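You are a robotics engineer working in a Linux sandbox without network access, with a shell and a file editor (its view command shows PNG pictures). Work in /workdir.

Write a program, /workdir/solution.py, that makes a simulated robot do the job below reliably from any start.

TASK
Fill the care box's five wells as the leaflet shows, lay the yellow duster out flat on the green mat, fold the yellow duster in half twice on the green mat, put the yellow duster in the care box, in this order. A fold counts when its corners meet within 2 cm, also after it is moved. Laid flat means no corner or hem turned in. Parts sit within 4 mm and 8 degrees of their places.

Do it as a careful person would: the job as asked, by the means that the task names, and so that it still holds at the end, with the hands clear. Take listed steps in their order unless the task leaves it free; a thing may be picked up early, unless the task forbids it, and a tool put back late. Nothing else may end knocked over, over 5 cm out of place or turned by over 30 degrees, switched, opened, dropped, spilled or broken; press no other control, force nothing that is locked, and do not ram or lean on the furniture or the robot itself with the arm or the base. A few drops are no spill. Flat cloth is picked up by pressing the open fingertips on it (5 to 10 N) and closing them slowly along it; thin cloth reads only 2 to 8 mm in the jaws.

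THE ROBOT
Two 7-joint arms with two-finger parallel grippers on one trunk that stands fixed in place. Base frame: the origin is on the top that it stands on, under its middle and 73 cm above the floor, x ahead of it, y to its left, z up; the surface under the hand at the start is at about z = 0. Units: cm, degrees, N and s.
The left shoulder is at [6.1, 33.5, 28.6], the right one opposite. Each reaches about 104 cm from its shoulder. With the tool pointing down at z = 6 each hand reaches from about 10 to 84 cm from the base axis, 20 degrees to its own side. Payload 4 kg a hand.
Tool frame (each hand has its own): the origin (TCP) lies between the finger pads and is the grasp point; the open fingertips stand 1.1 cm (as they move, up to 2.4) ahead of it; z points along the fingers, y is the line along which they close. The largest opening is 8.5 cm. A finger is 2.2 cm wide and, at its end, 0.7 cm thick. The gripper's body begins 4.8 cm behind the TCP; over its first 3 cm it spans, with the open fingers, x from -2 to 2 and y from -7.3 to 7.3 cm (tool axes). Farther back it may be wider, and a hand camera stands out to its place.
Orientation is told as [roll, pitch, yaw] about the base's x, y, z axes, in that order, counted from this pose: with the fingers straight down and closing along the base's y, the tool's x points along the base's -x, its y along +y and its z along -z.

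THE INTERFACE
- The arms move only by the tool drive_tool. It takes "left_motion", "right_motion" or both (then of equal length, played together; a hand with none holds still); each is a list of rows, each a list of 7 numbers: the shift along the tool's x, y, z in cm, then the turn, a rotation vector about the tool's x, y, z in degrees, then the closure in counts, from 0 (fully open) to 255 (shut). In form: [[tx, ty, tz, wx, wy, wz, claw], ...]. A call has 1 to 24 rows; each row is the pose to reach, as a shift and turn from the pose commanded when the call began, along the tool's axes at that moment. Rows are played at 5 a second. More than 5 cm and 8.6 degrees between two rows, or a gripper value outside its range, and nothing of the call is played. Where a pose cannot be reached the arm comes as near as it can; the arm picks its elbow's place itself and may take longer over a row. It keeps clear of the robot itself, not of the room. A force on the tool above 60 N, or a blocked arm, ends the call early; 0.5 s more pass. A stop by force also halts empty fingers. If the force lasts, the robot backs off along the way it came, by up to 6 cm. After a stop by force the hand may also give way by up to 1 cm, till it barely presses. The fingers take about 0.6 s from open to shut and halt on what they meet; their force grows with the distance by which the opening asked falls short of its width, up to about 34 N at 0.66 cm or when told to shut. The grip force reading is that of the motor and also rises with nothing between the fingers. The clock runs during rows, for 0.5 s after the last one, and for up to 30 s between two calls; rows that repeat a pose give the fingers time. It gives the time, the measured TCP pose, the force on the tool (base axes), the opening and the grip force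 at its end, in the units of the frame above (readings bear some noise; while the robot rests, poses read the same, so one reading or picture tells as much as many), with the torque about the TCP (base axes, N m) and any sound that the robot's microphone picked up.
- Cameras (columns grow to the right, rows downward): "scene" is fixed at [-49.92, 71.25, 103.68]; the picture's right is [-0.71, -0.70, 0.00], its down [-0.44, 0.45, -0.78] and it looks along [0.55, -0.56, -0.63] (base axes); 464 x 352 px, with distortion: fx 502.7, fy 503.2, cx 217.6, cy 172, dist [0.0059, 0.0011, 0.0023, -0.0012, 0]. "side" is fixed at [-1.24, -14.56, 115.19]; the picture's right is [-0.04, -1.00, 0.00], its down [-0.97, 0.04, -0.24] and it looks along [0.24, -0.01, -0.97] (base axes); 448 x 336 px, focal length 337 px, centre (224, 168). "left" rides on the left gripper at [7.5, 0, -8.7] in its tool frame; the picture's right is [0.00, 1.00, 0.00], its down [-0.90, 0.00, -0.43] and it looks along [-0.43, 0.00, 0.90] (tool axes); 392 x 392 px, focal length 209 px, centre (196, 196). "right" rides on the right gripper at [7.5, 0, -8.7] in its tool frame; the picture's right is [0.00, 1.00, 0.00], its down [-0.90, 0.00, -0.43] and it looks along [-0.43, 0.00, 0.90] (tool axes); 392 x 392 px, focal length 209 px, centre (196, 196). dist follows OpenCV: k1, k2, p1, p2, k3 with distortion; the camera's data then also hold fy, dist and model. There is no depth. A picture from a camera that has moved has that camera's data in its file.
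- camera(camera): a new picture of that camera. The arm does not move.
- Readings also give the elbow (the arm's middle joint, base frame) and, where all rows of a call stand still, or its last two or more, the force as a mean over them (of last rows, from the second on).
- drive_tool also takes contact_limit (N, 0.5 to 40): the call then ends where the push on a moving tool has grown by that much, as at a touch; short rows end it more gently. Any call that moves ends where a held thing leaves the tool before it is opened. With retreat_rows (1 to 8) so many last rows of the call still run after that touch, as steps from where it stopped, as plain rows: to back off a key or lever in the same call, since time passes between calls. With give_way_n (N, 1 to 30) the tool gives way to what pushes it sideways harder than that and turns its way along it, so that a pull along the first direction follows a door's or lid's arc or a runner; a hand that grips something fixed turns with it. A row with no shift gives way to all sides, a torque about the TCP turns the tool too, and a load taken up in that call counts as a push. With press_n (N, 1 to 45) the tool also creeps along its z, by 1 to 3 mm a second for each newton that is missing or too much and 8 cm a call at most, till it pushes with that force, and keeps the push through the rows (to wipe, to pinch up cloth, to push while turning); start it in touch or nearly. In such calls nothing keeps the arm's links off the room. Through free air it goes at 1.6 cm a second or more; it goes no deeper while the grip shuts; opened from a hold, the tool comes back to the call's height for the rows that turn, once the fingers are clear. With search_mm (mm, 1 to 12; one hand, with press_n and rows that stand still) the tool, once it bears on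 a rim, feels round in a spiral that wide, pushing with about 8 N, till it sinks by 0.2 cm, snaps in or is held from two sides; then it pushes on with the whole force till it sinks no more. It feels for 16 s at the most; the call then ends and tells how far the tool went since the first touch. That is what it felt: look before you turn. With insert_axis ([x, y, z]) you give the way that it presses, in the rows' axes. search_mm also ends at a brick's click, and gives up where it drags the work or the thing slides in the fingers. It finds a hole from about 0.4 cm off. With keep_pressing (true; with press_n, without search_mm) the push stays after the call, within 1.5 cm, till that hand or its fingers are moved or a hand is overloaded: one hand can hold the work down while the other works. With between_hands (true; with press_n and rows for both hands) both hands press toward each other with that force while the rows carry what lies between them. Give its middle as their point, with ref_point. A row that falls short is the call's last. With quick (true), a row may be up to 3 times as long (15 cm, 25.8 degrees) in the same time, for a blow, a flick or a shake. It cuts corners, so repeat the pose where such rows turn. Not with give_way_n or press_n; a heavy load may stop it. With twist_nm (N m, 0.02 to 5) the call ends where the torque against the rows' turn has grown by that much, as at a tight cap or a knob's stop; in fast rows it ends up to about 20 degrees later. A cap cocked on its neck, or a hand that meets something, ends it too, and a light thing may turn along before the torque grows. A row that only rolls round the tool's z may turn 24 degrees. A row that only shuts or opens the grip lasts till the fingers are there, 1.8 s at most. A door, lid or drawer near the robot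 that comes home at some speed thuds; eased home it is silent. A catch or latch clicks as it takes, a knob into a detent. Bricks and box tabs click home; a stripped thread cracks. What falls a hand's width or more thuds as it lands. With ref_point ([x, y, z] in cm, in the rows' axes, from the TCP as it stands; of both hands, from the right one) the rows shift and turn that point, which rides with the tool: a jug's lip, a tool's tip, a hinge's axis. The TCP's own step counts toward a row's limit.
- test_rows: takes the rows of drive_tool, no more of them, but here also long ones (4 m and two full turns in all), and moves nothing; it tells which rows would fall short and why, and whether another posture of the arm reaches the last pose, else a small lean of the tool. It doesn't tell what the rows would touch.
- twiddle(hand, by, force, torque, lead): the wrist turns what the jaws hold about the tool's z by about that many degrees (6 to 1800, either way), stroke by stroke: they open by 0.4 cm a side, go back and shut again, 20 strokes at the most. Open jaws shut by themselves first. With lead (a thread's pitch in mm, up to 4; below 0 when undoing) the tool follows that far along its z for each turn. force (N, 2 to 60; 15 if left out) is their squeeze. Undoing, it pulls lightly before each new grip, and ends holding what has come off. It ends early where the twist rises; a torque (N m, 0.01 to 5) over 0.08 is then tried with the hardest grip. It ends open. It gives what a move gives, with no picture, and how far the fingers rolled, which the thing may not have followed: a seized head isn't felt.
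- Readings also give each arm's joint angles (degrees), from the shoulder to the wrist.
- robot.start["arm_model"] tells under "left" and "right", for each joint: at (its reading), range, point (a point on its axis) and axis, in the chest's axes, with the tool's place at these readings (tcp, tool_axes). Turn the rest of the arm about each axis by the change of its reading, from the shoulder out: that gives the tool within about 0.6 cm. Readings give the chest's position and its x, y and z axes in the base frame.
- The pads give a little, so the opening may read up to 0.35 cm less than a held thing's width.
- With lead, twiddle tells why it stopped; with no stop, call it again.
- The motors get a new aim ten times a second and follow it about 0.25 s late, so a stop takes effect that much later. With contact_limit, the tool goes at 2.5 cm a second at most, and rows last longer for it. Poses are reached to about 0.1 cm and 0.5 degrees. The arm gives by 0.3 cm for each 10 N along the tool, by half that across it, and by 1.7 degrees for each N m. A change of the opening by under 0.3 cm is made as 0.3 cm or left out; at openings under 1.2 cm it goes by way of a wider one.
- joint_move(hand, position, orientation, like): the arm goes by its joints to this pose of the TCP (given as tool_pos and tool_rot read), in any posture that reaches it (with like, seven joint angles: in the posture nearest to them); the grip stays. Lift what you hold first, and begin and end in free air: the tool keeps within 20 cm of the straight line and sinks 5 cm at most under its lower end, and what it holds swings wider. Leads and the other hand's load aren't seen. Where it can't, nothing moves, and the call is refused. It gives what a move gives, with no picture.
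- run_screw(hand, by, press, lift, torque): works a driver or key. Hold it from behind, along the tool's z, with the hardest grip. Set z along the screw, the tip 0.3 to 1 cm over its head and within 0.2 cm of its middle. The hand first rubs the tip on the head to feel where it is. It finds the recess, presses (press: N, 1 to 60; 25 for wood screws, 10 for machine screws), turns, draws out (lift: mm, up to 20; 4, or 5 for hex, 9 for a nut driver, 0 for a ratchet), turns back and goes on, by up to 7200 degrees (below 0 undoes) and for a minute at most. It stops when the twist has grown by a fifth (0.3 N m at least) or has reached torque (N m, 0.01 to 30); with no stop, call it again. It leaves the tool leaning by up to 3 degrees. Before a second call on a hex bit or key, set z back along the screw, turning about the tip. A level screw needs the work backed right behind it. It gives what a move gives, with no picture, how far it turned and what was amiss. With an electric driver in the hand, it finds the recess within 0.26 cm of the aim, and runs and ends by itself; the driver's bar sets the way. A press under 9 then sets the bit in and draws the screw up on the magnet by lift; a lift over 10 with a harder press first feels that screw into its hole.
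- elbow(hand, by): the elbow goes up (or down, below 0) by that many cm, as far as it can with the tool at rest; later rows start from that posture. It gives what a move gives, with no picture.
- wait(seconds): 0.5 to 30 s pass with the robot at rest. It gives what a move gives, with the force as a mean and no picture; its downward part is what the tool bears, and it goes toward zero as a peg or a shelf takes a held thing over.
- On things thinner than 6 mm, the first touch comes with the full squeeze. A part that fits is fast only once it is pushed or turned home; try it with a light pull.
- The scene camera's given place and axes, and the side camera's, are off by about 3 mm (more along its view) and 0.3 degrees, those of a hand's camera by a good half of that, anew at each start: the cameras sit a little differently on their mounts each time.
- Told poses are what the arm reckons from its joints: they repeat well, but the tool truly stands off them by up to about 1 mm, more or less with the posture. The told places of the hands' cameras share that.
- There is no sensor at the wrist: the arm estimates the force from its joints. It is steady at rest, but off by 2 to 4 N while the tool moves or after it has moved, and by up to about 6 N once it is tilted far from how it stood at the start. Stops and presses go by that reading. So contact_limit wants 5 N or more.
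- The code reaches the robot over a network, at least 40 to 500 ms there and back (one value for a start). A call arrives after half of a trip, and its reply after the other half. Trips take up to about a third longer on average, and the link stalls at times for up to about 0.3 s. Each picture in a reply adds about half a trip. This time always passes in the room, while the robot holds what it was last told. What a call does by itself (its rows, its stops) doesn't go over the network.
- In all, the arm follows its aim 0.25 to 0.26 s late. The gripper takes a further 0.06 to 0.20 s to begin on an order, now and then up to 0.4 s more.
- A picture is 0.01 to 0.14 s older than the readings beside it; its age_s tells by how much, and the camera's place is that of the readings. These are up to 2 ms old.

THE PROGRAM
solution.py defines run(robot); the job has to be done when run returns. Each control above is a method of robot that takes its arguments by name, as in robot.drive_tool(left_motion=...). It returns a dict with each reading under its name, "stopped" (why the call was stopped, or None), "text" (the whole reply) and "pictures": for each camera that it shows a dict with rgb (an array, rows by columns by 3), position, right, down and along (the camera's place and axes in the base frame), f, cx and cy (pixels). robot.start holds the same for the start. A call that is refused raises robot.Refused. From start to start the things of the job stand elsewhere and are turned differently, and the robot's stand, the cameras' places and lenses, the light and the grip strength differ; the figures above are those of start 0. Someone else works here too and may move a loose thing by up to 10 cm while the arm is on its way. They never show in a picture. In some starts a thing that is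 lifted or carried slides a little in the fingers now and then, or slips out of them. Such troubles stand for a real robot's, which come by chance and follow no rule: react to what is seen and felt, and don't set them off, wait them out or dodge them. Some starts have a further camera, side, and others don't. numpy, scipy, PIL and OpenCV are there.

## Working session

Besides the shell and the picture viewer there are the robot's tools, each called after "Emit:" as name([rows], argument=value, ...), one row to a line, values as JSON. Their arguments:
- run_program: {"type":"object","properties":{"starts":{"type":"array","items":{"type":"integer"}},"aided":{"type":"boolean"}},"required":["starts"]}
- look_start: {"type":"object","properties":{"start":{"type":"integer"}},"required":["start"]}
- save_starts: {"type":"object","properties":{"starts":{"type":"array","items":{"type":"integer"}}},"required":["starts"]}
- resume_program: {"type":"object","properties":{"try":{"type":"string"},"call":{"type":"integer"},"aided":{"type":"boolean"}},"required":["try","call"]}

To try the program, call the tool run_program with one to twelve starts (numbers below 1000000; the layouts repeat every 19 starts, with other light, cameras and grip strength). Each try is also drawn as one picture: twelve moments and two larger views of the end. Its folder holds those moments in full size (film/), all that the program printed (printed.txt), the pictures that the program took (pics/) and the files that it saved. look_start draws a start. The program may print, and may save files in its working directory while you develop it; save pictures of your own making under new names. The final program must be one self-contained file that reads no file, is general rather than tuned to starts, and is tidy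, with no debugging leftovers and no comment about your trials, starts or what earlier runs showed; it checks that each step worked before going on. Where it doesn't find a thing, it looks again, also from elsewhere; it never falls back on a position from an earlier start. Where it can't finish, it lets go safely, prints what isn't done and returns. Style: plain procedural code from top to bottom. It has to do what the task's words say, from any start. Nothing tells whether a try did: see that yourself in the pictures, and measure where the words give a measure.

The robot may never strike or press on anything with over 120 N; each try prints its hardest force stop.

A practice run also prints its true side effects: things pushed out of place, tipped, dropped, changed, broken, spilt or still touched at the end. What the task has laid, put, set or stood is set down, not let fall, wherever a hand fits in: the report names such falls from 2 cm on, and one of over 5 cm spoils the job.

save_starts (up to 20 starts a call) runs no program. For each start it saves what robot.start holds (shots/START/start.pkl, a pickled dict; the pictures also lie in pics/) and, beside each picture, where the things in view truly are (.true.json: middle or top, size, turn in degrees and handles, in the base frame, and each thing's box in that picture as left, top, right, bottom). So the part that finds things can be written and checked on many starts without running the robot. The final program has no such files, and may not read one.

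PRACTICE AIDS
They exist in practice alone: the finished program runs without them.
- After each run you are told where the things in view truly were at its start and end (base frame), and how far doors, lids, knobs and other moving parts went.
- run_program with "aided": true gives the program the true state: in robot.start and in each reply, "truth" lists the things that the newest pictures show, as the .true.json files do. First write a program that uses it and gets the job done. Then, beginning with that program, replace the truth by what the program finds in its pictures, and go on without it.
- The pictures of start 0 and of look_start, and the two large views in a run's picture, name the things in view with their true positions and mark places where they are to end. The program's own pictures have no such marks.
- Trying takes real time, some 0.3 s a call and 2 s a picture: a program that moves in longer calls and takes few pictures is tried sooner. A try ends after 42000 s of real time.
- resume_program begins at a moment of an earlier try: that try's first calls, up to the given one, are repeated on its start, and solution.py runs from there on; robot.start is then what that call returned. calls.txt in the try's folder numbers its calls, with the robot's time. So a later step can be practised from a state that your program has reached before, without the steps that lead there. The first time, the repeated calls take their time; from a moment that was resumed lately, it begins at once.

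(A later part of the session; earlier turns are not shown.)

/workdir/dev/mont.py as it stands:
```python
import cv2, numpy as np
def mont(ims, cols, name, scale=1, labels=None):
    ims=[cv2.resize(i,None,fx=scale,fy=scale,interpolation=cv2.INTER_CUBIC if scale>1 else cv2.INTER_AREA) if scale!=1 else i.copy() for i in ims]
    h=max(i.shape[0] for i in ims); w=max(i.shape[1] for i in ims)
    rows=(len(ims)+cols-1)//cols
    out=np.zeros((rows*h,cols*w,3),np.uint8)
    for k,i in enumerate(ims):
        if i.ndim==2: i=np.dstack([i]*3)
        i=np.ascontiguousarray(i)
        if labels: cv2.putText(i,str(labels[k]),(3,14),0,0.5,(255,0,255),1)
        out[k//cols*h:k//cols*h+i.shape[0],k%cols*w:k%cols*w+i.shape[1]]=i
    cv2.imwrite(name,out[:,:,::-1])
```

```bash
cd /workdir; cat dev/c1.py dev/c3.py
```

```text
SIDE = 31.2
def eye_pose(h, centre, height, yaw=0):
    for dz in range(0, 30, 2):
        for pitch in (8, 14, 20, 26, 32):
            R = turn(way(yaw - 90), pitch) @ downward(yaw)
            z = height - dz
            p = at(centre, z) - way(yaw) * z * np.tan(np.radians(pitch - 8)) - R @ [7.5, 0, -8.7]
            if easy(h, p, R):
                return p, R
def askew(h):
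    q = natural(h, *meas(h))[0]
    return np.abs(wrap(q - S['last'][h + '_joint angles'])).max()
def travel(goals):
    """free-air moves to poses, hands open"""
    ways = {}
    for h, (p, R) in goals.items():
        y = yaw_of(R); tip = p + TIP * R[:, 2]; cur = tip_now(h)
        up = [at(cur, max(cur[2], min(tip[2], 14)))]
        ways[h] = [(*w, 0) for w in glide(h, up + [tip], [yaw_now(h), y])[3:-1]] + [(p, R, 0)]
    move(ways)
def yaw_of(R):
    v = np.cross(R[:, 2], -UP); n = np.linalg.norm(v)
    if n > 1e-6: R = turn(v, np.degrees(np.arcsin(min(n, 1)))) @ R
    return head(R[:, 0])
def look(mat, tag, centre=None, z=52):
    centre = mat if centre is None else centre
    pose = eye_pose('left', centre, z)
    travel({'left': pose, 'right': lean('right', park(mat), 30)})
    if askew('left') > 60: show('left', 'ASKEW'); jmove('left', *pose)
    if askew('right') > 60: show('right', 'ASKEW'); jmove('right', *lean('right', park(mat), 30))
    c = outline(snap('left', tag), centre, 34)
    T = tips(c); du(tag)
    log('area %.0f' % area(c), [(t['p'][:2].round(1).tolist(), int(t['angle']), int(t['sharp'])) for t in T])
    return c, T
def grip_pose(h, tip, closing, spin=0, strict=1):
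    """pose for a pinch whose jaws close along the heading closing, or as near to it as the arm allows"""
    best = None
    az = head(tip - SH[h])
    for dy in range(-90, 91, 10):
        for y in (closing + 90 + dy, closing - 90 + dy):
            y = az + wrap(y - az)
            lv = level(h, tip, y)
            if lv:
                cost = strict * abs(dy) + abs(lv[2]) * 1.2 + 2 * max(0, abs(y - az) - 110) + 2 * max(0, abs(y + spin - az) - 110) + 0.05 * abs(y - az)
                if best is None or cost < best[0]: best = (cost, lv[0], lv[1], y, lv[2], dy)
    log('grip pose', h, tip, 'yaw %.0f tilt %.0f dev %.0f' % best[3:])
    return best[1:4]
def pinch(poses, gap=4.2, force=7):
    """returns the hands that hold cloth after a short lift"""
    hover(poses, gap)
    cs = [claw(gap)] * 3 + list(np.linspace(claw(gap), 255, 7)[1:]) + [255] * 2
    r = stay(poses, cs, press_n=force)
    for k in range(2):
        if r['stopped']:
            now = min(claw(r[h + '_finger_gap']) for h in poses)
            r = stay(poses, list(np.linspace(now, 255, 6)[1:]) + [255] * 2, press_n=force)
    shows(poses, 'pinch')
    S['gripped'] = {h: tip_now(h) for h in poses}
    stay(poses, [255] * 5, [0.2, 0.5, 1.2, 2.2, 2.2]); shows(poses, 'lifted')
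    return [h for h in poses if S['last'][h + '_finger_gap'] > 0.1]
def grasp(spots, gap=4.2):
    """spots: hand -> (tip, closing heading, inward heading, spin, strictness)"""
    held = []
    for k in range(3):
        poses = {h: grip_pose(h, p + k * 0.9 * way(inward), closing + (0, 0, 45)[k], spin, strict) for h, (p, closing, inward, spin, strict) in spots.items() if h not in held}
        held += pinch(poses, gap + 0.5 * k)
        if len(held) == len(spots): return True
        log('MISSED', k, held)
    release(held)
    return False
def swing(keys, step=4.5, hold=0, flat_end=False):
    """keys: (middle, turn, widening) of the hands that hold the cloth"""
    g = S['hold']; ways = {}
    mid = np.mean([p for p, y in g.values()], 0)
    for h, (p, y) in g.items():
        arm = at(p - mid, 0); n = np.linalg.norm(arm)
        pts = [m + (turn(UP, t) @ arm * (1 + e / 2 / n) if n > 1 else 0) for m, t, e in keys]
        ways[h] = glide(h, pts, [y + t for m, t, e in keys])
        if flat_end:
            lv = level(h, pts[-1], y + keys[-1][1])
            if lv: ways[h][-1] = lv[:2]
    r = move(ways, step=step, hold=hold)
    if r['stopped']:
        shows(g, 'lost')
    return r
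def note(hands):
    S['hold'] = {h: (tip_now(h), yaw_now(h)) for h in hands}
    return at(np.mean([p for p, y in S['hold'].values()], 0), 0)
def iron(hands, out, gap=4.6):
    """set the fingertips down and open them along the mat, which smooths the pinched ridge"""
    play({h: [(at(S['cmd'][h][0], level(h, at(tip_now(h), 0.5), yaw_now(h))[0][2]), S['cmd'][h][1], 255)] * 2 for h in hands})
    gaps = [0, 0] + list(np.linspace(0, gap, 6)[1:]) + [gap]
    play({h: [(S['cmd'][h][0] + out * g * 0.4, S['cmd'][h][1], claw(g) if g else 255) for g in gaps] for h in hands}, press_n=5)
    shows(hands, 'ironed')
    stay(hands, [claw(gap)] * 3, [1, 3, 7])
def spread(a, b, centre, mat, clean):
    """a, b: tips"""
    if abs(wrap(90 - head(a['p'] - b['p']))) > 90: a, b = b, a
    spin = wrap(90 - head(a['p'] - b['p']))
    e = unit(a['p'] - b['p']); n = np.cross(e, UP); ahead = n @ (a['p'] - centre) > 0
    out = n if ahead else -n
    final = clean and ahead
    if clean:
        spots = {h: (at(t['p'] - 2.5 * out - s * 1.7 * e, 0.3), head(out), head(-out - s * e), spin, 3 if final else 0.3) for h, t, s in (('left', a, 1), ('right', b, -1))}
    else:
        spots = {h: (at(t['p'] + 2.6 * way(t['inward']), 0.3), t['inward'] + 90, t['inward'], spin, 1) for h, t in (('left', a), ('right', b))}
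    if not grasp(spots): return None
    m0 = note(HANDS); w = np.linalg.norm(tip_now('left') - tip_now('right'))
    d = 1 if final else -1
    y = mat[1] - 1 + max(0, w - 28) / 2
    x0, x1 = (mat[0] - 20, mat[0] + 15) if final else (mat[0] + 26, mat[0] + 26 - 39)
    top = np.array([x0, y, 32 if clean else 34])
    log('spread w %.1f spin %.0f final %d' % (w, spin, final))
    swing([(at(m0, 8), 0, 0), (at(.7 * m0 + .3 * top, 25), .3 * spin, 0), (at(.3 * m0 + .7 * top, 34), .7 * spin, 0), (top, spin, 0.3)], hold=2); du('curtain'); shows(HANDS)
    snap('left', 'curt')
    swing([(np.array([x0 + (x1 - x0) * f, y, z]), spin, .3) for f, z in ((.25, 26), (.8, 6), (.98, 2), (1, 1.2))], step=3.5, flat_end=final); du('laid'); shows(HANDS)
    if final:
        iron(HANDS, way(0))
    else:
        release(HANDS)
    return np.array([x1, y, 0]), d, w
def square(c):
    (x, y), (w, h), a = cv2.minAreaRect(c.astype(np.float32))
    a = (a + 45) % 90 - 45
    u, v = way(a), way(a + 90)
    su, sv = c @ u[:2], c @ v[:2]
    return (su.max() + su.min()) / 2 * u + (sv.max() + sv.min()) / 2 * v, a, np.ptp(su), np.ptp(sv)
def fold_one(c, mat):
    m, a, lx, ly = square(c); log('square', m, a, lx, ly)
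    spots = {h: (at(m + s * (ly / 2 - 2.6) * way(a + 90), .3), a, a - s * 90, -a, 5) for h, s in (('left', 1), ('right', -1))}
    if not grasp(spots): return
    m0 = note(HANDS); du('ridge'); snap('left', 'ridge')
    x1 = mat[0] + 4.6 + 5.5; y = mat[1] - 2
    swing([(at(m0, 12), 0, 0), (np.array([x1 - 23, y, 17]), -a, .2)], hold=2); du('hang'); snap('left', 'hang')
    swing([(np.array([x1 - dx, y, z]), -a, .2) for dx, z in ((15, 12), (3, 2.5), (0, 1.2))], step=3); du('laid'); shows(HANDS)
    release(HANDS, 5)
def fold_two(c, mat):
    m, a, lx, ly = square(c); log('square', m, a, lx, ly)
    if not grasp({'left': (at(m, .5), a + 90, a, -a, 5)}, 4.6): return
    m0 = note(['left']); du('ridge'); snap('left', 'ridge')
    y1 = mat[1] - 14; x = mat[0] + 4.6
    swing([(at(m0, 12), 0, 0), (np.array([x, y1 + 23, 17]), -a, 0)], hold=2); du('hang'); snap('left', 'hang'); snap('scene')
    swing([(np.array([x, y1 + dy, z]), -a, 0) for dy, z in ((15, 12), (3, 3), (0, 1.6))], step=3); du('laid'); show('left')
    release(['left'], 5)
def stow(c, mat):
    m, a, lx, ly = square(c); log('square', m, a, lx, ly)
    box = mat + [4.6, -37, 0]
    travel({'left': lean('left', at(mat + [0, 15, 0], 30), 0)})
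    if not grasp({'right': (at(m - (ly / 2 - 2.6) * way(a + 90), .8), a + 90, a + 90, -a, 5)}, 4.6): return
    m0 = note(['right']); du('ridge'); snap('right', 'ridge')
    swing([(at(m0 + [0, -2, 0], 7), 0, 0), (at(box + [0, 10, 0], 9), -a, 0), (at(box, 8), -a, 0), (at(box + [0, -5, 0], 4), -a, 0), (at(box + [0, -6.5, 0], 2.4), -a, 0)], step=2.5); du('inbox'); snap('right', 'inbox')
    release(['right'], 5)
    travel({'right': eye_pose('right', box, 35)}); snap('right', 'end'); du('end')
def spread_of():
    C = np.array(thing('yellow duster')['own_corners'])
    D = sorted(round(float(np.linalg.norm(C[i] - C[j])), 1) for i in range(4) for j in range(i))
    log('SPREAD', D)
def close_in(hands, gap, force, shift=None):
    """shut the jaws along the cloth while pressing, ease the press, lift a little; returns the hands that hold"""
    for k in range(3):
        fs = [0] * (3 if k == 0 else 0) + list(np.linspace(0, 1, 7)[1:]) + [1.2]
        r = play({h: [(S['cmd'][h][0] + (0 if shift is None else shift * min(f, 1) * gap / 2), S['cmd'][h][1], claw(gap * (1 - f)) if f < 1 else 255) for f in fs] for h in hands}, press_n=force)
        if not r['stopped']: break
        gap = max(r[h + '_finger_gap'] for h in hands)
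    shows(hands, 'pinch')
    play({h: [(meas(h)[0] + UP * 0.2, S['cmd'][h][1], 255)] * 2 for h in hands}); shows(hands, 'eased')
    stay(hands, [255] * 3, [0.5, 1.3, 2.2]); shows(hands, 'lifted')
    return [h for h in hands if S['last'][h + '_finger_gap'] > 0.1]
def grasp(spots, gap=4.2, force=7):
    held = []
    for k in range(3):
        poses = {h: grip_pose(h, p + k * 0.9 * way(inward), closing + (0, 0, 45)[k], spin, strict) for h, (p, closing, inward, spin, strict) in spots.items() if h not in held}
        hover(poses, gap + 0.5 * k)
        held += close_in(list(poses), gap + 0.5 * k, force)
        if len(held) == len(spots): return True
        log('MISSED', k, held)
    if held: release(held)
    return False
def lay_keys(end, d, length, run, last=((2.5, 2.5), (0, 1.2))):
    return [at(end - d * s, z) for s, z in ((run, length + 2.8), (run - 6.5, length + 0.3), (run - 13, length - 2.6), *last)]
def iron(hands, out, gap=4.6):
    ways = {}
    for h in hands:
        p, R, t = level(h, at(tip_now(h) - 2.0 * out, 0.6), yaw_now(h))
        ways[h] = [(p, R)]
    move(ways, step=1.2); du('down')
    gaps = [0, 0] + list(np.linspace(0, gap, 6)[1:]) + [gap] * 3
    fw = [0, 0] + list(np.linspace(0, gap / 2, 6)[1:]) + [gap / 2 + s for s in (1, 2, 3)]
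    play({h: [(S['cmd'][h][0] + out * f, S['cmd'][h][1], claw(g) if g else 255) for g, f in zip(gaps, fw)] for h in hands}, press_n=5)
    shows(hands, 'ironed'); du()
    stay(hands, [claw(gap)] * 3, [1, 3, 7])
def spread(a, b, centre, mat, clean):
    if abs(wrap(90 - head(a['p'] - b['p']))) > 90: a, b = b, a
    spin = wrap(90 - head(a['p'] - b['p']))
    e = unit(a['p'] - b['p']); n = np.cross(e, UP); ahead = n @ (a['p'] - centre) > 0
    out = n if ahead else -n
    final = clean and ahead
    if clean:
        spots = {h: (at(t['p'] - 2.5 * out - s * 1.6 * e, 0.3), head(out), head(-out - s * e), spin, 3 if final else 0.3) for h, t, s in (('left', a, 1), ('right', b, -1))}
    else:
        spots = {h: (at(t['p'] + 2.7 * way(t['inward']), 0.3), t['inward'] + 90, t['inward'], spin, 1) for h, t in (('left', a), ('right', b))}
    if not grasp(spots, force=7 if clean else 5): return None
    m0 = note(HANDS); w = np.linalg.norm(tip_now('left') - tip_now('right'))
    more = max(0.3, 24 - w)
    y = mat[1] - 1 + max(0, w - 28) / 2
    if final:
        keys = lay_keys(np.array([mat[0] + 12, y, 0]), way(0), 26.8, min(35, mat[0] - 3), ((2, 5.2), (0, 3.6)))
    elif clean:
        keys = lay_keys(np.array([26, y, 0]), way(180), 26.8, mat[0] + 1)
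    else:
        keys = [np.array([x, y, z]) for x, z in ((mat[0] + 27, 33), (mat[0] + 12, 24), (27, 2.5), (25, 1.2))]
    top = keys[0]
    log('spread w %.1f spin %.0f clean %d final %d' % (w, spin, clean, final))
    swing([(at(m0, 8), 0, 0), (at(.7 * m0 + .3 * top, 25), .3 * spin, 0), (at(.3 * m0 + .7 * top, top[2] + 2), .7 * spin, more / 2), (top, spin, more)], hold=2); du('curtain'); shows(HANDS)
    swing([(k, spin, more) for k in keys[1:]], step=3.5, flat_end=final); du('laid'); shows(HANDS)
    ends = [tip_now(h) for h in HANDS]
    if final and min(S['last'][h + '_finger_gap'] for h in HANDS) > 0.1:
        iron(HANDS, way(0))
    else:
        release(HANDS)
    return dict(ends=[at(p, 0) for p in ends], back=way(180 if final else 0), sure=[bool(t.get('sure')) for t in (a, b)])
def drag(t, mat):
    end = np.array([mat[0] + 3, mat[1] - 17, 0]); d = way(-90)
    spin = wrap(90 - t['inward'])
    if not grasp({'left': (at(t['p'] + 2.5 * way(t['inward']), 0.3), t['inward'] + 90, t['inward'], spin, 1)}): return None
    m0 = note(['left']); top = at(end - 48 * d, 45)
    az = head(top - SH['left']); y0 = S['hold']['left'][1]
    spin = az + np.clip(wrap(y0 + spin - az), -100, 60) - y0
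    swing([(at(m0, 8), 0, 0), (at((m0 + top) / 2, 42), spin / 2, 0), (top, spin, 0)], hold=2); du('hang'); show('left')
    swing([(at(end - s * d, z), spin, 0) for s, z in ((28, 30), (3, 3), (0, 1.2))], step=4); du('laid')
    release(['left'])
    return dict(ends=[end], back=-d, sure=[False])
def hems(c, T):
    """pairs of tips joined by a straight run of the outline as long as a side"""
    out = []; n = len(c)
    for a in T:
        for b in T:
            k = (b['i'] - a['i']) % n; w = np.linalg.norm(b['p'] - a['p'])
            if not (25 < w < 33.5 and k * 0.25 < w + 4): continue
            e = (b['p'] - a['p'])[:2] / w
            run = c[(a['i'] + np.arange(k)) % n]
            bow = np.abs(cross(e, run - a['p'][:2])).max()
            sides = [c[(a['i'] - 32) % n] - c[(a['i'] - 4) % n], c[(b['i'] + 32) % n] - c[(b['i'] + 4) % n]]
            off = [abs(wrap(head(s) - head(e) - 90)) for s in sides]
            if bow < 2.2:
                out.append(dict(a=a, b=b, w=w, bow=bow, off=off, cost=sum(min(o, 40) for o in off) + 6 * abs(w - SIDE) + 8 * bow))
    return sorted(out, key=lambda h: h['cost'])
def flatness(c):
    m, a, lx, ly = square(c)
    cut = max(np.linalg.norm(c - (m + s * lx / 2 * way(a) + t * ly / 2 * way(a + 90))[:2], axis=1).min() for s in (1, -1) for t in (1, -1))
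    log('flatness', m, 'a %.1f size %.1f %.1f cut %.1f area %.0f' % (a, lx, ly, cut, area(c)))
    return min(lx, ly) > 30 and cut < 2 and area(c) > 940
def flatten(mat, heap):
    c, T = look(mat, 'heap', heap, 46)
    last = None; tries = 0
    for n in range(8):
        if last is None:
            last = drag(max(T, key=lambda t: t['p'][0]), mat); tries = 0
        else:
            tries += 1
            mid = np.mean(last['ends'], 0); centre = at(c.mean(0), 0)
            deep = max(T, key=lambda t: (t['p'] - mid) @ last['back']); deep['sure'] = True
            H = [h for h in hems(c, T) if deep is h['a'] or deep is h['b']]
            log('deep', deep['p'], [(h['a']['p'][:2].round().tolist(), h['b']['p'][:2].round().tolist(), round(h['w'], 1), round(h['bow'], 1), np.round(h['off']).tolist(), int(h['cost'])) for h in H])
            if H and len(last['ends']) == 2:
                h = H[0]
                last = spread(h['a'], h['b'], centre, mat, max(h['off']) < 20 and h['w'] > 29.3)
            else:
                end = last['ends'][int(np.argmax(last['sure']))]
                last = spread(deep, min([t for t in T if t is not deep], key=lambda t: np.linalg.norm(t['p'] - end)), centre, mat, False)
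        centre = mat if last is None else np.mean(last['ends'], 0) + last['back'] * (19 if len(last['ends']) == 1 else 14)
        c, T = look(mat, 'op%d' % n, centre)
        if flatness(c): return c
def fold_one(c, mat):
    m, a, lx, ly = square(c)
    spots = {h: (at(m + s * (ly / 2 - 2.0) * way(a + 90), .3), a, a - s * 90, -a, 5) for h, s in (('left', 1), ('right', -1))}
    if not grasp(spots, 4.6): return
    m0 = note(HANDS); du('ridge')
    keys = lay_keys(mat + [11, -3, 0], way(0), 14.2, 27)
    swing([(at(m0, 13), 0, 0), (keys[0], -a, .2)], hold=1); du('hang')
    swing([(k, -a, .2) for k in keys[1:]], step=3); du('laid'); shows(HANDS)
    release(HANDS, 5)
def side_by_side(h, tip, a, swing_out):
    tilt = {'left': -12, 'right': 20}[h]
    R = turn(way(a), swing_out) @ turn(way(a - 90), tilt) @ downward(a)
    return tip - TIP * R[:, 2] + UP * 1.1 * abs(np.sin(np.radians(tilt))), R
def fold_two(c, mat, gap, force):
    m, a, lx, ly = square(c); log('square', m, a, lx, ly)
    offs = {'left': lx / 2 - 2.3, 'right': 2.0 - lx / 2}
    ways = {}
    for h in HANDS:
        p, R = side_by_side(h, at(m + offs[h] * way(a), .75), a, 0)
        ways[h] = [(*w, claw(gap)) for w in glide(h, [p + UP * 10 - 14 * at(R[:, 2], 0) - ([0, 12, 0] if h == 'right' else 0 * UP)], [a])[:-1]] + [(p + UP * 6 - 4 * at(R[:, 2], 0), R), (p, R)]
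    move(ways); shows(HANDS, 'hover')
    held = close_in(HANDS, gap, force); du('ridge')
    keys = lay_keys(mat + [4.6, -16, 0], way(-90), 14.2, 27)
    def pair(keys):
        out = lambda k: float(np.clip(1.8 * (k[1] - 12), 0, 40) * min(1, (k[2] - 1.2) / 7))
        return {h: [side_by_side(h, k + offs[h] * way(b), b, out(k) * (h == 'right')) for k, b in keys] for h in HANDS}
    move(pair([(at(m, 8), a), (at(.7 * m + .3 * keys[0], 14), a / 2), (keys[0], 0)]), hold=1); du('hang'); shows(HANDS); snap('left', 'hang')
    move(pair([(k, 0) for k in keys[1:4]] + [(keys[4] + UP * .2, 0)]), step=3); du('laid'); shows(HANDS)
    release(HANDS, 5)
def stow(c, mat):
    m, a, lx, ly = square(c); log('square', m, a, lx, ly)
    box = mat + [4.6, -37, 0]; gap = 4.6
    travel({'left': lean('left', at(mat + [0, 15, 0], 30), 0)})
    R = turn(way(a), 7) @ downward(a); tip = at(m - (ly / 2 - 1.6) * way(a + 90), .6)
    p = tip - TIP * R[:, 2] + UP * 0.6
    move({'right': [(*w, claw(gap)) for w in glide('right', [tip + UP * 12], [a])[:-1]] + [(p + UP * 8, R), (p, R)]})
    close_in(['right'], gap, 14, way(a + 90))
    m0 = note(['right']); snap('right', 'ridge')
    swing([(at(m0 + [0, -2, 0], 6), 0, 0), (at(box + [0, 10, 0], 8), -a, 0), (at(box, 7), -a, 0), (at(box + [0, -4, 0], 4), -a, 0), (at(box + [0, -5.5, 0], 2.4), -a, 0)], step=2.5); du('inbox')
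    release(['right'], 5)
    travel({'right': eye_pose('right', box, 35)}); snap('right', 'end'); du('end'); spread_of()
```

```bash
cd /workdir; cat dev/c4.py dev/c5.py dev/e10.py dev/mk.sh dev/mock.py
```

```text
def corners():
    return np.array(thing('yellow duster')['own_corners'], float)
def rel(h, inward, tag):
    p, R = meas(h); tip = p + TIP * R[:, 2]
    C = corners(); out = []
    for k, c in enumerate(C):
        d = c - tip
        if np.linalg.norm(d) < 9: out.append((k, round(float(d @ way(inward)), 1), round(float(d @ way(inward + 90)), 1), round(float(d[2]), 1)))
    log(tag, h, 'tip', tip, 'gap', S['last'][h + '_finger_gap'], 'gf', S['last'][h + '_grip_force'], 'Fz', S['last'][h + '_wrist_force'][2], 'corner(in,side,up)', out)
def nip(specs, force, rows=6):
    """specs: hand -> (point on the hem, inward heading, depth, clearance, roll, shift)"""
    ways = {}
    for h, (p, inward, depth, clear, roll, shift) in specs.items():
        gap = depth + clear
        tip = at(p + way(inward) * (depth - gap / 2), 0.35)
        q, R, yaw = grip_pose(h, tip, inward, 0, 10)
        M = turn(way(inward + 90), roll); tip = q + TIP * R[:, 2] + UP * (gap / 2 + .35) * abs(np.sin(np.radians(roll)))
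        R = M.T @ R
        q = tip - TIP * R[:, 2]
        ways[h] = [(*w, claw(gap)) for w in glide(h, [tip + UP * 10], [yaw])[:-1]] + [(q + UP * 7, R), (q + UP * 0.3, R)]
    move(ways, hold=1)
    for h, s in specs.items(): rel(h, s[1], 'hover')
    fs = [0] * 3 + list(np.linspace(0, 1, rows + 1)[1:]) + [1.2]
    paths = {h: [(S['cmd'][h][0] + way(inward) * shift * min(f, 1) * (depth + clear) / 2, S['cmd'][h][1], claw((depth + clear) * (1 - f)) if f < 1 else 255) for f in fs] for h, (p, inward, depth, clear, roll, shift) in specs.items()}
    play(paths, press_n=force)
    for h, s in specs.items(): rel(h, s[1], 'pinch')
    play({h: [(meas(h)[0] + UP * 0.2, S['cmd'][h][1], 255)] * 2 for h in specs})
    stay(specs, [255] * 3, [0.5, 1.5, 3])
    for h, s in specs.items(): rel(h, s[1], 'lifted'); snap(h, 'nip')
def drop(specs):
    stay(specs, [255] * 2, [-1.5, -2.6])
    stay(specs, [claw(3)] * 3 + [claw(3)] * 2, [0, 0, 1, 4, 8]); du('dropped')
def pair_pose(h, tip, a, roll, tilts={'left': -12, 'right': 20}):
    tilt = tilts[h]
    R = turn(way(a), roll) @ turn(way(a - 90), tilt) @ downward(a)
    return tip - TIP * R[:, 2] + UP * 1.1 * abs(np.sin(np.radians(tilt))), R
ARC = ((.04, 2.8), (.15, 5.5), (.35, 9.3), (.52, 10.3), (.70, 8.8), (.87, 5.0), (1, 1.4))
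def squeeze(hands, gap, force, shift):
    fs = [0] * 3 + list(np.linspace(0, 1, 7)[1:]) + [1.2]
    play({h: [(S['cmd'][h][0] + shift * min(f, 1) * gap / 2, S['cmd'][h][1], claw(gap * (1 - f)) if f < 1 else 255) for f in fs] for h in hands}, press_n=force)
    for h in hands: rel(h, head(shift), 'pinch')
    play({h: [(meas(h)[0] + UP * 0.2, S['cmd'][h][1], 255)] * 2 for h in hands})
def let_go(hands, u, sweep):
    play({h: [(S['cmd'][h][0], S['cmd'][h][1], claw(g)) for g in (1, 2.5, 4, 6, 6)] for h in hands}); du('opened')
    play({h: [(S['cmd'][h][0] + u * f + UP * z, S['cmd'][h][1], claw(6)) for f, z in sweep] for h in hands}); du('gone')
def carry1(gap, force, reach, zend, sweep):
    C = corners(); o = np.argsort(C[:, 0])
    near = sorted(C[o[:2]], key=lambda c: -c[1]); far = sorted(C[o[2:]], key=lambda c: -c[1])
    u = way(0); side = {'left': -way(90), 'right': way(90)}
    poses = {h: grip_pose(h, at(c + 1.5 * side[h] + u * (gap / 2 + .1), .3), 0, 0, 10) for h, c in zip(HANDS, near)}
    hover(poses, gap); squeeze(HANDS, gap, force, u); du('pinched')
    ways = {}
    for h, c in zip(HANDS, far):
        p0 = at(tip_now(h), 0); p1 = at(c + 1.5 * side[h] - u * reach, 0)
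        ways[h] = [level(h, at(p0 + f * (p1 - p0), max(z, zend) if f > .5 else z), poses[h][2])[:2] for f, z in ARC]
    move({h: w[:4] for h, w in ways.items()}, step=2.5); du('top'); snap('scene')
    move({h: w[4:] for h, w in ways.items()}, step=2.5); du('over')
    for h in HANDS: rel(h, 0, 'over')
    snap('left', 'over')
    let_go(HANDS, u, sweep)
def carry2(gap, force, reach, zend, roll, sweep):
    C = corners(); o = np.argsort(C[:, 1]); u = way(-90)
    src = C[o[2:]]; dst = C[o[:2]].mean(0)
    x0 = src[:, 0].max(); y0 = src[:, 1].min()
    offs = {'left': 12.3, 'right': 1.6}
    ways = {}
    for h in HANDS:
        p, R = pair_pose(h, np.array([x0 + offs[h], y0 - gap / 2 - .1, .9]), 0, 0)
        ways[h] = [(*w, claw(gap)) for w in glide(h, [p + UP * 10 - 14 * at(R[:, 2], 0) - ([0, 12, 0] if h == 'right' else 0 * UP)], [0])[:-1]] + [(p + UP * 6 - 4 * at(R[:, 2], 0), R), (p, R)]
    move(ways); squeeze(HANDS, gap, force, u); du('pinched')
    d = at(dst - src.mean(0), 0)
    ways = {}
    for h in HANDS:
        p0 = at(tip_now(h), 0); p1 = np.array([p0[0] + d[0], dst[1] + reach, 0])
        ways[h] = [pair_pose(h, at(p0 + f * (p1 - p0), max(z + .3, zend) if f > .5 else z), 0, roll * f) for f, z in ARC]
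    move({h: w[:4] for h, w in ways.items()}, step=2.5); du('top'); snap('scene')
    for h in HANDS: rel(h, -90, 'top')
    move({h: w[4:] for h, w in ways.items()}, step=2.5); du('over')
    for h in HANDS: rel(h, -90, 'over')
    snap('left', 'over'); snap('right', 'over')
    let_go(HANDS, u, sweep)
def pp(h, tip, a, tilt, swing_out=0):
    R = turn(way(a), swing_out) @ turn(way(a - 90), tilt) @ downward(a)
    return tip - TIP * R[:, 2] + UP * 1.1 * abs(np.sin(np.radians(tilt))), R
def shut(hands, gap, force, rows=6):
    fs = [0] * 3 + list(np.linspace(0, 1, rows + 1)[1:]) + [1.2]
    play({h: [(*S['cmd'][h], claw(gap * (1 - f)) if f < 1 else 255) for f in fs] for h in hands}, press_n=force)
    shows(hands, 'pinch')
    play({h: [(meas(h)[0] + UP * 0.2, S['cmd'][h][1], 255)] * 2 for h in hands})
def fold_two(mat, gap, force, tilts, tent=0, near=2.0, far=2.3):
    C = corners(); a = 0
    ym = (C[:, 1].max() + C[:, 1].min()) / 2; x0 = C[:, 0].mean()
    m = np.array([x0 + 7.8, ym, 0]); offs = {'left': 7.6 - far, 'right': near - 7.8}
    ways = {}
    for h in HANDS:
        p, R = pp(h, at(m + offs[h] * way(a), .85), a, tilts[h])
        g = 4.2 if tent and h == 'left' else gap
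        if tent and h == 'right': p = p - 5 * R[:, 2]
        ways[h] = [(*w, claw(g)) for w in glide(h, [p + UP * 10 - 14 * at(R[:, 2], 0) - ([0, 12, 0] if h == 'right' else 0 * UP)], [a])[:-1]] + [(p + UP * 6 - 4 * at(R[:, 2], 0), R), (p, R)]
    move(ways)
    if tent:
        shut(['left'], 4.2, force); du('far')
        stay(['left'], [255] * 3, [tent / 3, tent * 2 / 3, tent]); du('tent'); snap('right', 'tent')
        move({'right': [pp('right', at(m + offs['right'] * way(a), 1.2), a, tilts['right'])]}, step=2)
        stay(['right'], [claw(gap * f) for f in (.75, .5, .25)] + [255] * 3); du('near')
    else:
        shut(HANDS, gap, force); du('pinched')
    keys = lay_keys(mat + [4.6, -16, 0], way(-90), 14.2, 27)
    def pair(keys):
        out = lambda k: float(np.clip(1.8 * (k[1] - 12), 0, 40) * min(1, (k[2] - 1.2) / 7))
        return {h: [pp(h, k + offs[h] * way(b), b, tilts[h], out(k) * (h == 'right')) for k, b in keys] for h in HANDS}
    move(pair([(at(m, 8), a), (at(.7 * m + .3 * keys[0], 14), a / 2), (keys[0], 0)]), hold=1); du('hang'); shows(HANDS); snap('left', 'hang'); snap('scene')
    move(pair([(k, 0) for k in keys[1:4]] + [(keys[4] + UP * .2, 0)]), step=3); du('laid')
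    play({h: [(S['cmd'][h][0] + UP * z, S['cmd'][h][1], claw(5)) for z in (0, 0, 0, 1, 3, 6, 10, 14)] for h in HANDS})
    snap('right', 'fold2'); du('fold2'); spread_of()
def run(robot):
    init(robot); du('start')
    fold_two(np.array([39.5, 23.5, 0]), *ARGS)
def run(robot):
    init(robot)
    mat = at(thing('green mat')['top'], 0); heap = at(thing('yellow duster')['centre'], 0)
    variant = int(abs(heap[0] * 10 + heap[1] * 70)) % 4
    jmove('right', *lean('right', park(mat), 30))
    jmove('left', *eye_pose('left', heap, 46))
    c = flatten(mat, heap)
    if c is None: return
    fold_one(c, mat); c, T = look(mat, 'fold1', mat + [4, -3, 0], z=42); spread_of()
    log('VARIANT', variant)
    fold_two(c, mat, *((4.6, 16), (6, 16), (6, 10), (5.2, 22))[variant]); c, T = look(mat, 'fold2', mat + [4, -9, 0], z=35); spread_of()
    stow(c, mat)
#!/bin/bash
# mk.sh "ARGS expr" files...
a=$1; shift; cd /workdir; (for f in lib1 c1 c3 c4 "$@"; do cat dev/$f.py; done; echo "ARGS = $a") > solution.py
"""kinematic stand-in: follows rows exactly, draws a fixed polygon as the duster"""
import sys, os, pickle, json, runpy, numpy as np, cv2
from scipy.spatial.transform import Rotation as Rot
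R0=np.diag([-1.,1,-1])
class Refused(Exception): pass
class Mock:
    Refused=Refused
    def __init__(s,n):
        s.start=pickle.load(open(f'/workdir/shots/{n}/start.pkl','rb'))
        T={}
        for c in s.start['pictures']:
            for t in json.load(open(f'/workdir/shots/{n}/pics/000_{c}.true.json'))['things']: T[t['name']+str('top' in t)]=t
        s.truth=s.start['truth']=list(T.values()); s.T=T
        s.pose={h:(np.array(s.start[h+'_tool_pos']),Rot.from_euler('xyz',s.start[h+'_tool_rot'],degrees=True).as_matrix()@R0) for h in('left','right')}
        s.t=0; s.gap={'left':8.5,'right':8.5}; s.npic=0
    def reply(s):
        r=dict(s.start,clock=s.t,pictures={},stopped=None)
        for h,(p,R) in s.pose.items():
            r[h+'_tool_pos']=p.round(2).tolist(); r[h+'_tool_rot']=Rot.from_matrix(R@R0).as_euler('xyz',degrees=True).tolist(); r[h+'_finger_gap']=s.gap[h]
        return r
    def drive_tool(s,left_motion=None,right_motion=None,**kw):
        for h,m in(('left',left_motion),('right',right_motion)):
            if m is None: continue
            m=np.array(m); assert 1<=len(m)<=24 and m[:,6].min()>=0 and m[:,6].max()<=255
            p,R=s.pose[h]; prev=np.zeros(7); k=3 if kw.get('quick') else 1
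            for row in m:
                assert np.linalg.norm(row[:3]-prev[:3])<=5*k,(h,row,prev)
                assert np.degrees((Rot.from_rotvec(prev[3:6],degrees=True).inv()*Rot.from_rotvec(row[3:6],degrees=True)).magnitude())<=8.6*k,(h,row,prev)
                prev=row
                RR=R@Rot.from_rotvec(row[3:6],degrees=True).as_matrix(); pp=p+R@row[:3]
                d=np.linalg.norm(pp-30.95*RR[:,2]-[6,33 if h=='left' else -33,28.6])
                if not 25.5<d<72.5: print('reach',h,pp.round(1),round(d,1),'t',s.t)
            s.pose[h]=(pp,RR); s.gap[h]=max(0.3,8.5*(1-row[6]/229)); n=len(m)
        s.t+=n*.2+.9
        return s.reply()
    def joint_move(s,hand,position,orientation,like=None):
        s.pose[hand]=(np.array(position),Rot.from_euler('xyz',orientation,degrees=True).as_matrix()@R0); s.t+=8
        return s.reply()
    def wait(s,seconds): s.t+=seconds; return s.reply()
    def camera(s,camera):
        s.t+=.5; s.npic+=1
        if camera not in s.pose: return dict(pictures={camera:s.start['pictures'][camera]},truth=s.truth)
        p,R=s.pose[camera]
        pic=dict(position=p+R@[7.5,0,-8.7],right=R[:,1],down=R@[-.903,0,-.429],along=R@[-.429,0,.903],f=209.4,cx=196.,cy=196.)
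        im=np.zeros((392,392,3),np.uint8); im[:]=(110,85,80)
        m=np.array(s.T['green matTrue']['top'])
        def draw(P,col):
            d=P-pic['position']; z=d@pic['along']
            uv=np.stack([196+209.4*(d@pic['right'])/z,196+209.4*(d@pic['down'])/z],1)-.5
            if z.min()>1: cv2.fillPoly(im,[(uv*16).astype(np.int32)],col,cv2.LINE_AA,4)
        sq=np.array([[1,1,0],[1,-1,0],[-1,-1,0],[-1,1,0.]])
        draw(m+21*sq,(70,125,100)); draw(m+s.shape(s)(sq) if hasattr(s,'shape') else m+15.6*sq@Rot.from_euler('z',.1).as_matrix(),(215,175,40))
        pic['rgb']=im
        return dict(pictures={camera:pic},truth=s.truth,stopped=None)
if __name__=='__main__':
    os.makedirs('/tmp/mock',exist_ok=True); os.chdir('/tmp/mock')
    for n in map(int,sys.argv[1:]):
        if os.path.exists('log.txt'): os.remove('log.txt')
        r=Mock(n); runpy.run_path('/workdir/solution.py')['run'](r); print(n,'done',r.t)
        os.system('grep -E "NO |SHORT" log.txt')
```

View /workdir/start0/pics/000_scene.png

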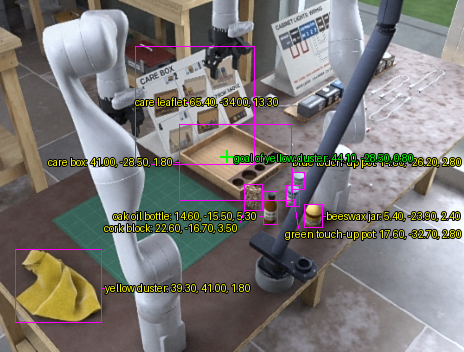

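```bash
cd /workdir; cat dev/pm.py dev/fv.py dev/crop.py; ls shots/0 shots/0/pics runs/002_start0 runs/012_start3; python3 -c "
import json
for t in json.load(open('shots/0/pics/000_scene.true.json'))['things']: print(t)
print({k:v for k,v in json.load(open('shots/0/pics/000_scene.true.json')).items() if k!='things'})
"
```

```text
import pickle,glob,sys
sys.path.insert(0,'dev')
from mont import *
def up(p):
    im=p['rgb']
    if im.shape[0]!=im.shape[1]: return im
    ref=np.array([1.,0,0]) if abs(p['along'][2])>0.7 else np.array([0,0,1.])
    v=[-p['down']@ref,p['right']@ref,p['down']@ref,-p['right']@ref]
    return np.rot90(im,int(np.argmax(v)))
if __name__=='__main__':
    cols=int(sys.argv[2]) if len(sys.argv)>2 else 4; sc=float(sys.argv[3]) if len(sys.argv)>3 else 1
    F=[]
    for d in sorted(glob.glob(sys.argv[1])):
        G=sorted(glob.glob(d+'/p[0-9]*.pkl'))
        if len(sys.argv)>4:
            a=sys.argv[4]
            G=eval('G['+a+']') if ':' in a else [G[i] for i in eval(a+',') if i<len(G)] if a[0] in '-0123456789' else [g for g in G if any(t in g.split('/')[-1] for t in a.split(','))]
        F+=G
    P=[pickle.load(open(f,'rb')) for f in F]
    mont([up(p['pic']) for p in P],cols,'v/a.png',scale=sc,labels=[f.split('/')[-2].split('start')[1]+' '+f.split('/')[-1][:-4] for f in F])
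import sys,glob; sys.path.insert(0,'dev')
exec(open('dev/lib1.py').read())
from mont import mont
ims=[];lab=[]
cols=int(sys.argv[2]); sc=float(sys.argv[3]); tags=sys.argv[4].split(','); half=float(sys.argv[5]) if len(sys.argv)>5 else 25
for d in sorted([d for g in sys.argv[1].split('+') for d in glob.glob(g)],key=lambda d:int(d.split('start')[1])):
  for f in sorted(glob.glob(d+'/p[0-9]*.pkl')):
    if not any(t in f.split('/')[-1] for t in tags): continue
    D=pickle.load(open(f,'rb')); t=[t for t in D['truth'] or [] if 'duster' in t['name']]
    pic=D['pic']; m=t[0]['centre'] if t else pic['position']-pic['along']*pic['position'][2]/pic['along'][2]
    im,P=flat_view(pic,m,half,.4); im=im[::-1,::-1].copy()
    im=cv2.resize(im,None,fx=sc,fy=sc,interpolation=cv2.INTER_CUBIC)
    if t:
      for k,c in enumerate(t[0]['own_corners']):
        c=np.array(c); c=pic['position']+(c-pic['position'])*(pic['position'][2]-.4)/(pic['position'][2]-c[2])
        q=(int((P[-1,-1,1]-c[1])/CELL*sc),int((P[-1,-1,0]-c[0])/CELL*sc))
        cv2.circle(im,q,3,[(255,0,0),(0,0,255),(255,0,255),(0,0,0)][k],1)
    ims.append(im); lab.append(d.split('start')[1]+' '+f.split('/')[-1][4:-4])
mont(ims,cols,'v/a.png',1,labels=lab)
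import pickle,glob,sys,cv2,numpy as np
sys.path.insert(0,'dev')
from mont import *
F=[f for g in sys.argv[1].split('+') for f in sorted(glob.glob(g))]
x0,y0,x1,y1=map(int,sys.argv[4].split(','))
mont([cv2.resize(pickle.load(open(f,'rb'))['pic']['rgb'][y0:y1,x0:x1],None,fx=float(sys.argv[3]),fy=float(sys.argv[3]),interpolation=cv2.INTER_CUBIC) for f in F],int(sys.argv[2]),'v/a.png',scale=1,labels=[f[5:8]+f.split('/')[-1][:-4] for f in F])
runs/002_start0:
calls.txt
film.png
p01_right.pkl
p02_left.pkl
p03_right.pkl
p04_right.pkl
p05_right.pkl
p06_right.pkl
p07_right.pkl
p08_right.pkl
printed.txt
solution.py

runs/012_start3:
calls.txt
film.png
log.txt
p01_heap.pkl
p02_op0.pkl
p03_op1.pkl
p04_op2.pkl
p05_op3.pkl
p06_op4.pkl
p07_op5.pkl
p08_fold1.pkl
p09_hang.pkl
p10_fold2.pkl
p11_ridge.pkl
p12_end.pkl
printed.txt
solution.py

shots/0:
pics
start.pkl

shots/0/pics:
000_left.json
000_left.png
000_left.true.json
000_right.json
000_right.png
000_right.true.json
000_scene.json
000_scene.png
000_scene.true.json
000_side.json
000_side.png
000_side.true.json
{'name': 'oak oil bottle', 'centre': [14.6, -15.5, 5.3], 'size': [3.6, 3.6, 10.6], 'yaw': 42.0, 'tilt': 0, 'foot_top_z': [0.0, 10.6], 'box': [263, 191, 277, 224]}
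{'name': 'beeswax jar', 'centre': [5.4, -23.9, 2.4], 'size': [4.8, 4.8, 4.8], 'yaw': 27.0, 'tilt': 0, 'foot_top_z': [0.0, 4.8], 'box': [304, 204, 322, 227]}
{'name': 'green touch-up pot', 'centre': [17.6, -32.7, 2.8], 'size': [3.4, 3.4, 5.6], 'yaw': -34.0, 'tilt': 0, 'foot_top_z': [0.0, 5.6], 'box': [292, 172, 304, 189]}
{'name': 'blue touch-up pot', 'centre': [14.8, -26.2, 2.8], 'size': [3.4, 3.4, 5.6], 'yaw': -96.0, 'tilt': 0, 'foot_top_z': [0.0, 5.6], 'box': [286, 185, 299, 206]}
{'name': 'cork block', 'centre': [22.6, -16.7, 3.5], 'size': [2.4, 4.5, 7.0], 'yaw': 106.0, 'tilt': 0, 'foot_top_z': [0.0, 7.0], 'box': [244, 184, 262, 210]}
{'name': 'yellow duster', 'centre': [39.3, 41.0, 1.8], 'corners': [[24.8, 43.5, 0.5], [23.5, 37.8, 1.0], [50.8, 40.0, 1.8], [42.0, 50.7, 0.1]], 'top_z': 6.2, 'own_corners': [[46.7, 43.2, 0.1], [38.9, 39.1, 1.3], [25.6, 41.4, 0.1], [42.0, 50.7, 0.1]], 'lies_open': 0.3, 'box': [15, 249, 101, 322]}
{'name': 'green mat', 'top': [39.5, 8.5, 0.2], 'size': [42.0, 42.0], 'yaw': -90.0}
{'name': 'care box', 'top': [44.1, -28.5, 0.8], 'size': [23.4, 20.2], 'yaw': -90.0}
{'name': 'care leaflet', 'centre': [65.4, -34.0, 13.3], 'size': [42.0, 19.3, 26.5], 'yaw': -90.0, 'tilt': 0, 'foot_top_z': [0.0, 26.5], 'box': [135, 46, 254, 164]}
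{'name': 'care box', 'centre': [41.0, -28.5, 1.8], 'size': [25.0, 28.0, 3.6], 'yaw': -90.0, 'tilt': 0, 'foot_top_z': [0.0, 3.6], 'box': [179, 124, 291, 200]}
{'time_s': 0.0}
```

```bash
cd /workdir; cat dev/mont.py; python3 - <<'E'
import json,pickle,numpy as np,sys
sys.path.insert(0,'dev')
from mont import mont
ims=[]
for n in range(19):
    st=pickle.load(open(f'shots/{n}/start.pkl','rb'))
    T={}
    for c in st['pictures']:
        for t in json.load(open(f'shots/{n}/pics/000_{c}.true.json'))['things']: T[t['name']+str('top' in t)]=t
    s=f"{n} {'side' if 'side' in st['pictures'] else '    '} mat {T['green matTrue']['top'][:2]} "
    for k in ('oak oil bottle','beeswax jar','green touch-up pot','blue touch-up pot','cork block'):
        t=T.get(k+'False'); s+=f"{k[:3]} {t['centre'][:2] if t else None} "
    s+=str(t and t['yaw'])
    print(s, np.round(st['pictures']['scene']['position']), [k for k in T if not any(w in k for w in('mat','bottle','jar','pot','cork','care','duster'))])
    ims.append(st['pictures']['scene']['rgb'])
mont(ims[:12],4,'v/a.png',scale=1,labels=[str(i) for i in range(12)])
E
python3 dev/crop.py 'runs/002_start0/p07*+runs/002_start0/p04*' 2 2 0,0,392,392; cp v/a.png v/b.png
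```

```text
import cv2, numpy as np
def mont(ims, cols, name, scale=1, labels=None):
    ims=[cv2.resize(i,None,fx=scale,fy=scale,interpolation=cv2.INTER_CUBIC if scale>1 else cv2.INTER_AREA) if scale!=1 else i.copy() for i in ims]
    h=max(i.shape[0] for i in ims); w=max(i.shape[1] for i in ims)
    rows=(len(ims)+cols-1)//cols
    out=np.zeros((rows*h,cols*w,3),np.uint8)
    for k,i in enumerate(ims):
        if i.ndim==2: i=np.dstack([i]*3)
        i=np.ascontiguousarray(i)
        if labels: cv2.putText(i,str(labels[k]),(3,14),0,0.5,(255,0,255),1)
        out[k//cols*h:k//cols*h+i.shape[0],k%cols*w:k%cols*w+i.shape[1]]=i
    cv2.imwrite(name,out[:,:,::-1])
0 side mat [39.5, 8.5] oak [14.6, -15.5] bee [5.4, -23.9] gre [17.6, -32.7] blu [14.8, -26.2] cor [22.6, -16.7] 106.0 [-50.  71. 104.] []
1 side mat [39.5, 13.5] oak [6.6, -23.9] bee [13.6, -23.2] gre [10.3, -12.3] blu [21.2, -28.5] cor [22.1, -17.3] -139.0 [-27.  66. 131.] []
2 side mat [39.5, 23.5] oak [4.2, -15.2] bee [20.5, -6.7] gre [11.3, 6.7] blu [10.2, -4.6] cor [19.7, -15.2] -5.0 [-43. -77. 161.] []
3 side mat [39.5, 23.5] oak [14.6, -27.8] bee [27.3, -42.5] gre [13.8, 6.9] blu [17.2, -8.5] cor [16.9, -20.5] -62.0 [83. 62. 81.] []
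4 side mat [39.5, 33.5] oak [8.3, -6.4] bee [24.4, -23.1] gre [20.0, 1.1] blu [14.3, -14.5] cor [8.1, 13.3] -71.0 [-43. 124. 146.] []
5 side mat [39.5, 33.5] oak [23.9, -24.1] bee [20.0, 6.2] gre [22.3, -9.0] blu [11.6, -13.8] cor [15.7, -24.3] -144.0 [ 20. -65.  68.] []
6 side mat [39.5, 13.5] oak [22.8, -27.4] bee [5.6, -11.6] gre [1.1, -20.2] blu [39.3, -42.7] cor [9.5, 2.5] -35.0 [-40. 112. 151.] []
7 side mat [39.5, 13.5] oak [13.2, -15.5] bee [20.5, -39.7] gre [22.1, -25.7] blu [19.7, -11.7] cor [36.1, -39.4] -93.0 [ 32. -87.  68.] []
8 side mat [39.5, 23.5] oak [6.7, -11.4] bee [21.1, -8.2] gre [37.5, -34.0] blu [7.4, -18.3] cor [9.6, 3.9] -55.0 [-66. -94. 133.] []
9 side mat [34.5, 28.5] oak [6.3, -22.3] bee [11.0, -4.2] gre [10.7, 20.4] blu [14.9, -25.3] cor [10.5, 5.3] -165.0 [-103.  169.  140.] []
10 side mat [39.5, 33.5] oak [21.7, -25.6] bee [1.4, 11.4] gre [10.1, 10.2] blu [6.2, -9.4] cor [17.7, 5.9] 155.0 [ 55. -47.  87.] []
11 side mat [34.5, 28.5] oak [16.0, -5.3] bee [9.0, -7.3] gre [15.5, -23.0] blu [4.2, 10.0] cor [7.8, -17.2] 1.0 [106.  10.  72.] []
12 side mat [39.5, 33.5] oak [14.4, -23.6] bee [20.8, -3.0] gre [7.4, 13.9] blu [7.0, -7.4] cor [14.4, -11.4] -142.0 [-58. 113. 147.] []
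13 side mat [34.5, 18.5] oak [35.3, -44.0] bee [4.9, -15.7] gre [17.3, -11.8] blu [0.1, -23.7] cor [17.7, -23.7] 18.0 [-4. 67. 85.] []
14 side mat [39.5, 33.5] oak [12.6, 6.4] bee [14.8, -5.8] gre [19.1, 4.5] blu [29.9, -23.8] cor [3.4, -11.9] 131.0 [-43. -95. 133.] []
15 side mat [39.5, 23.5] oak [33.7, -38.8] bee [20.3, -3.8] gre [13.4, 12.3] blu [19.9, -28.2] cor [6.0, 7.6] 9.0 [ 63. -43.  93.] []
16 side mat [39.5, 23.5] oak [23.2, -9.2] bee [2.2, -15.4] gre [8.7, 16.0] blu [29.1, -38.6] cor [18.8, -17.6] 98.0 [ -16. -127.  123.] []
17 side mat [39.5, 18.5] oak [7.0, -8.1] bee [22.0, -36.8] gre [0.6, -24.5] blu [11.0, 6.1] cor [18.5, -16.0] -6.0 [-40.  84. 120.] []
18 side mat [34.5, 18.5] oak [32.1, -41.7] bee [10.3, -9.4] gre [6.7, 12.7] blu [7.3, -23.7] cor [17.3, -22.6] -180.0 [-21.  56.  93.] []
```

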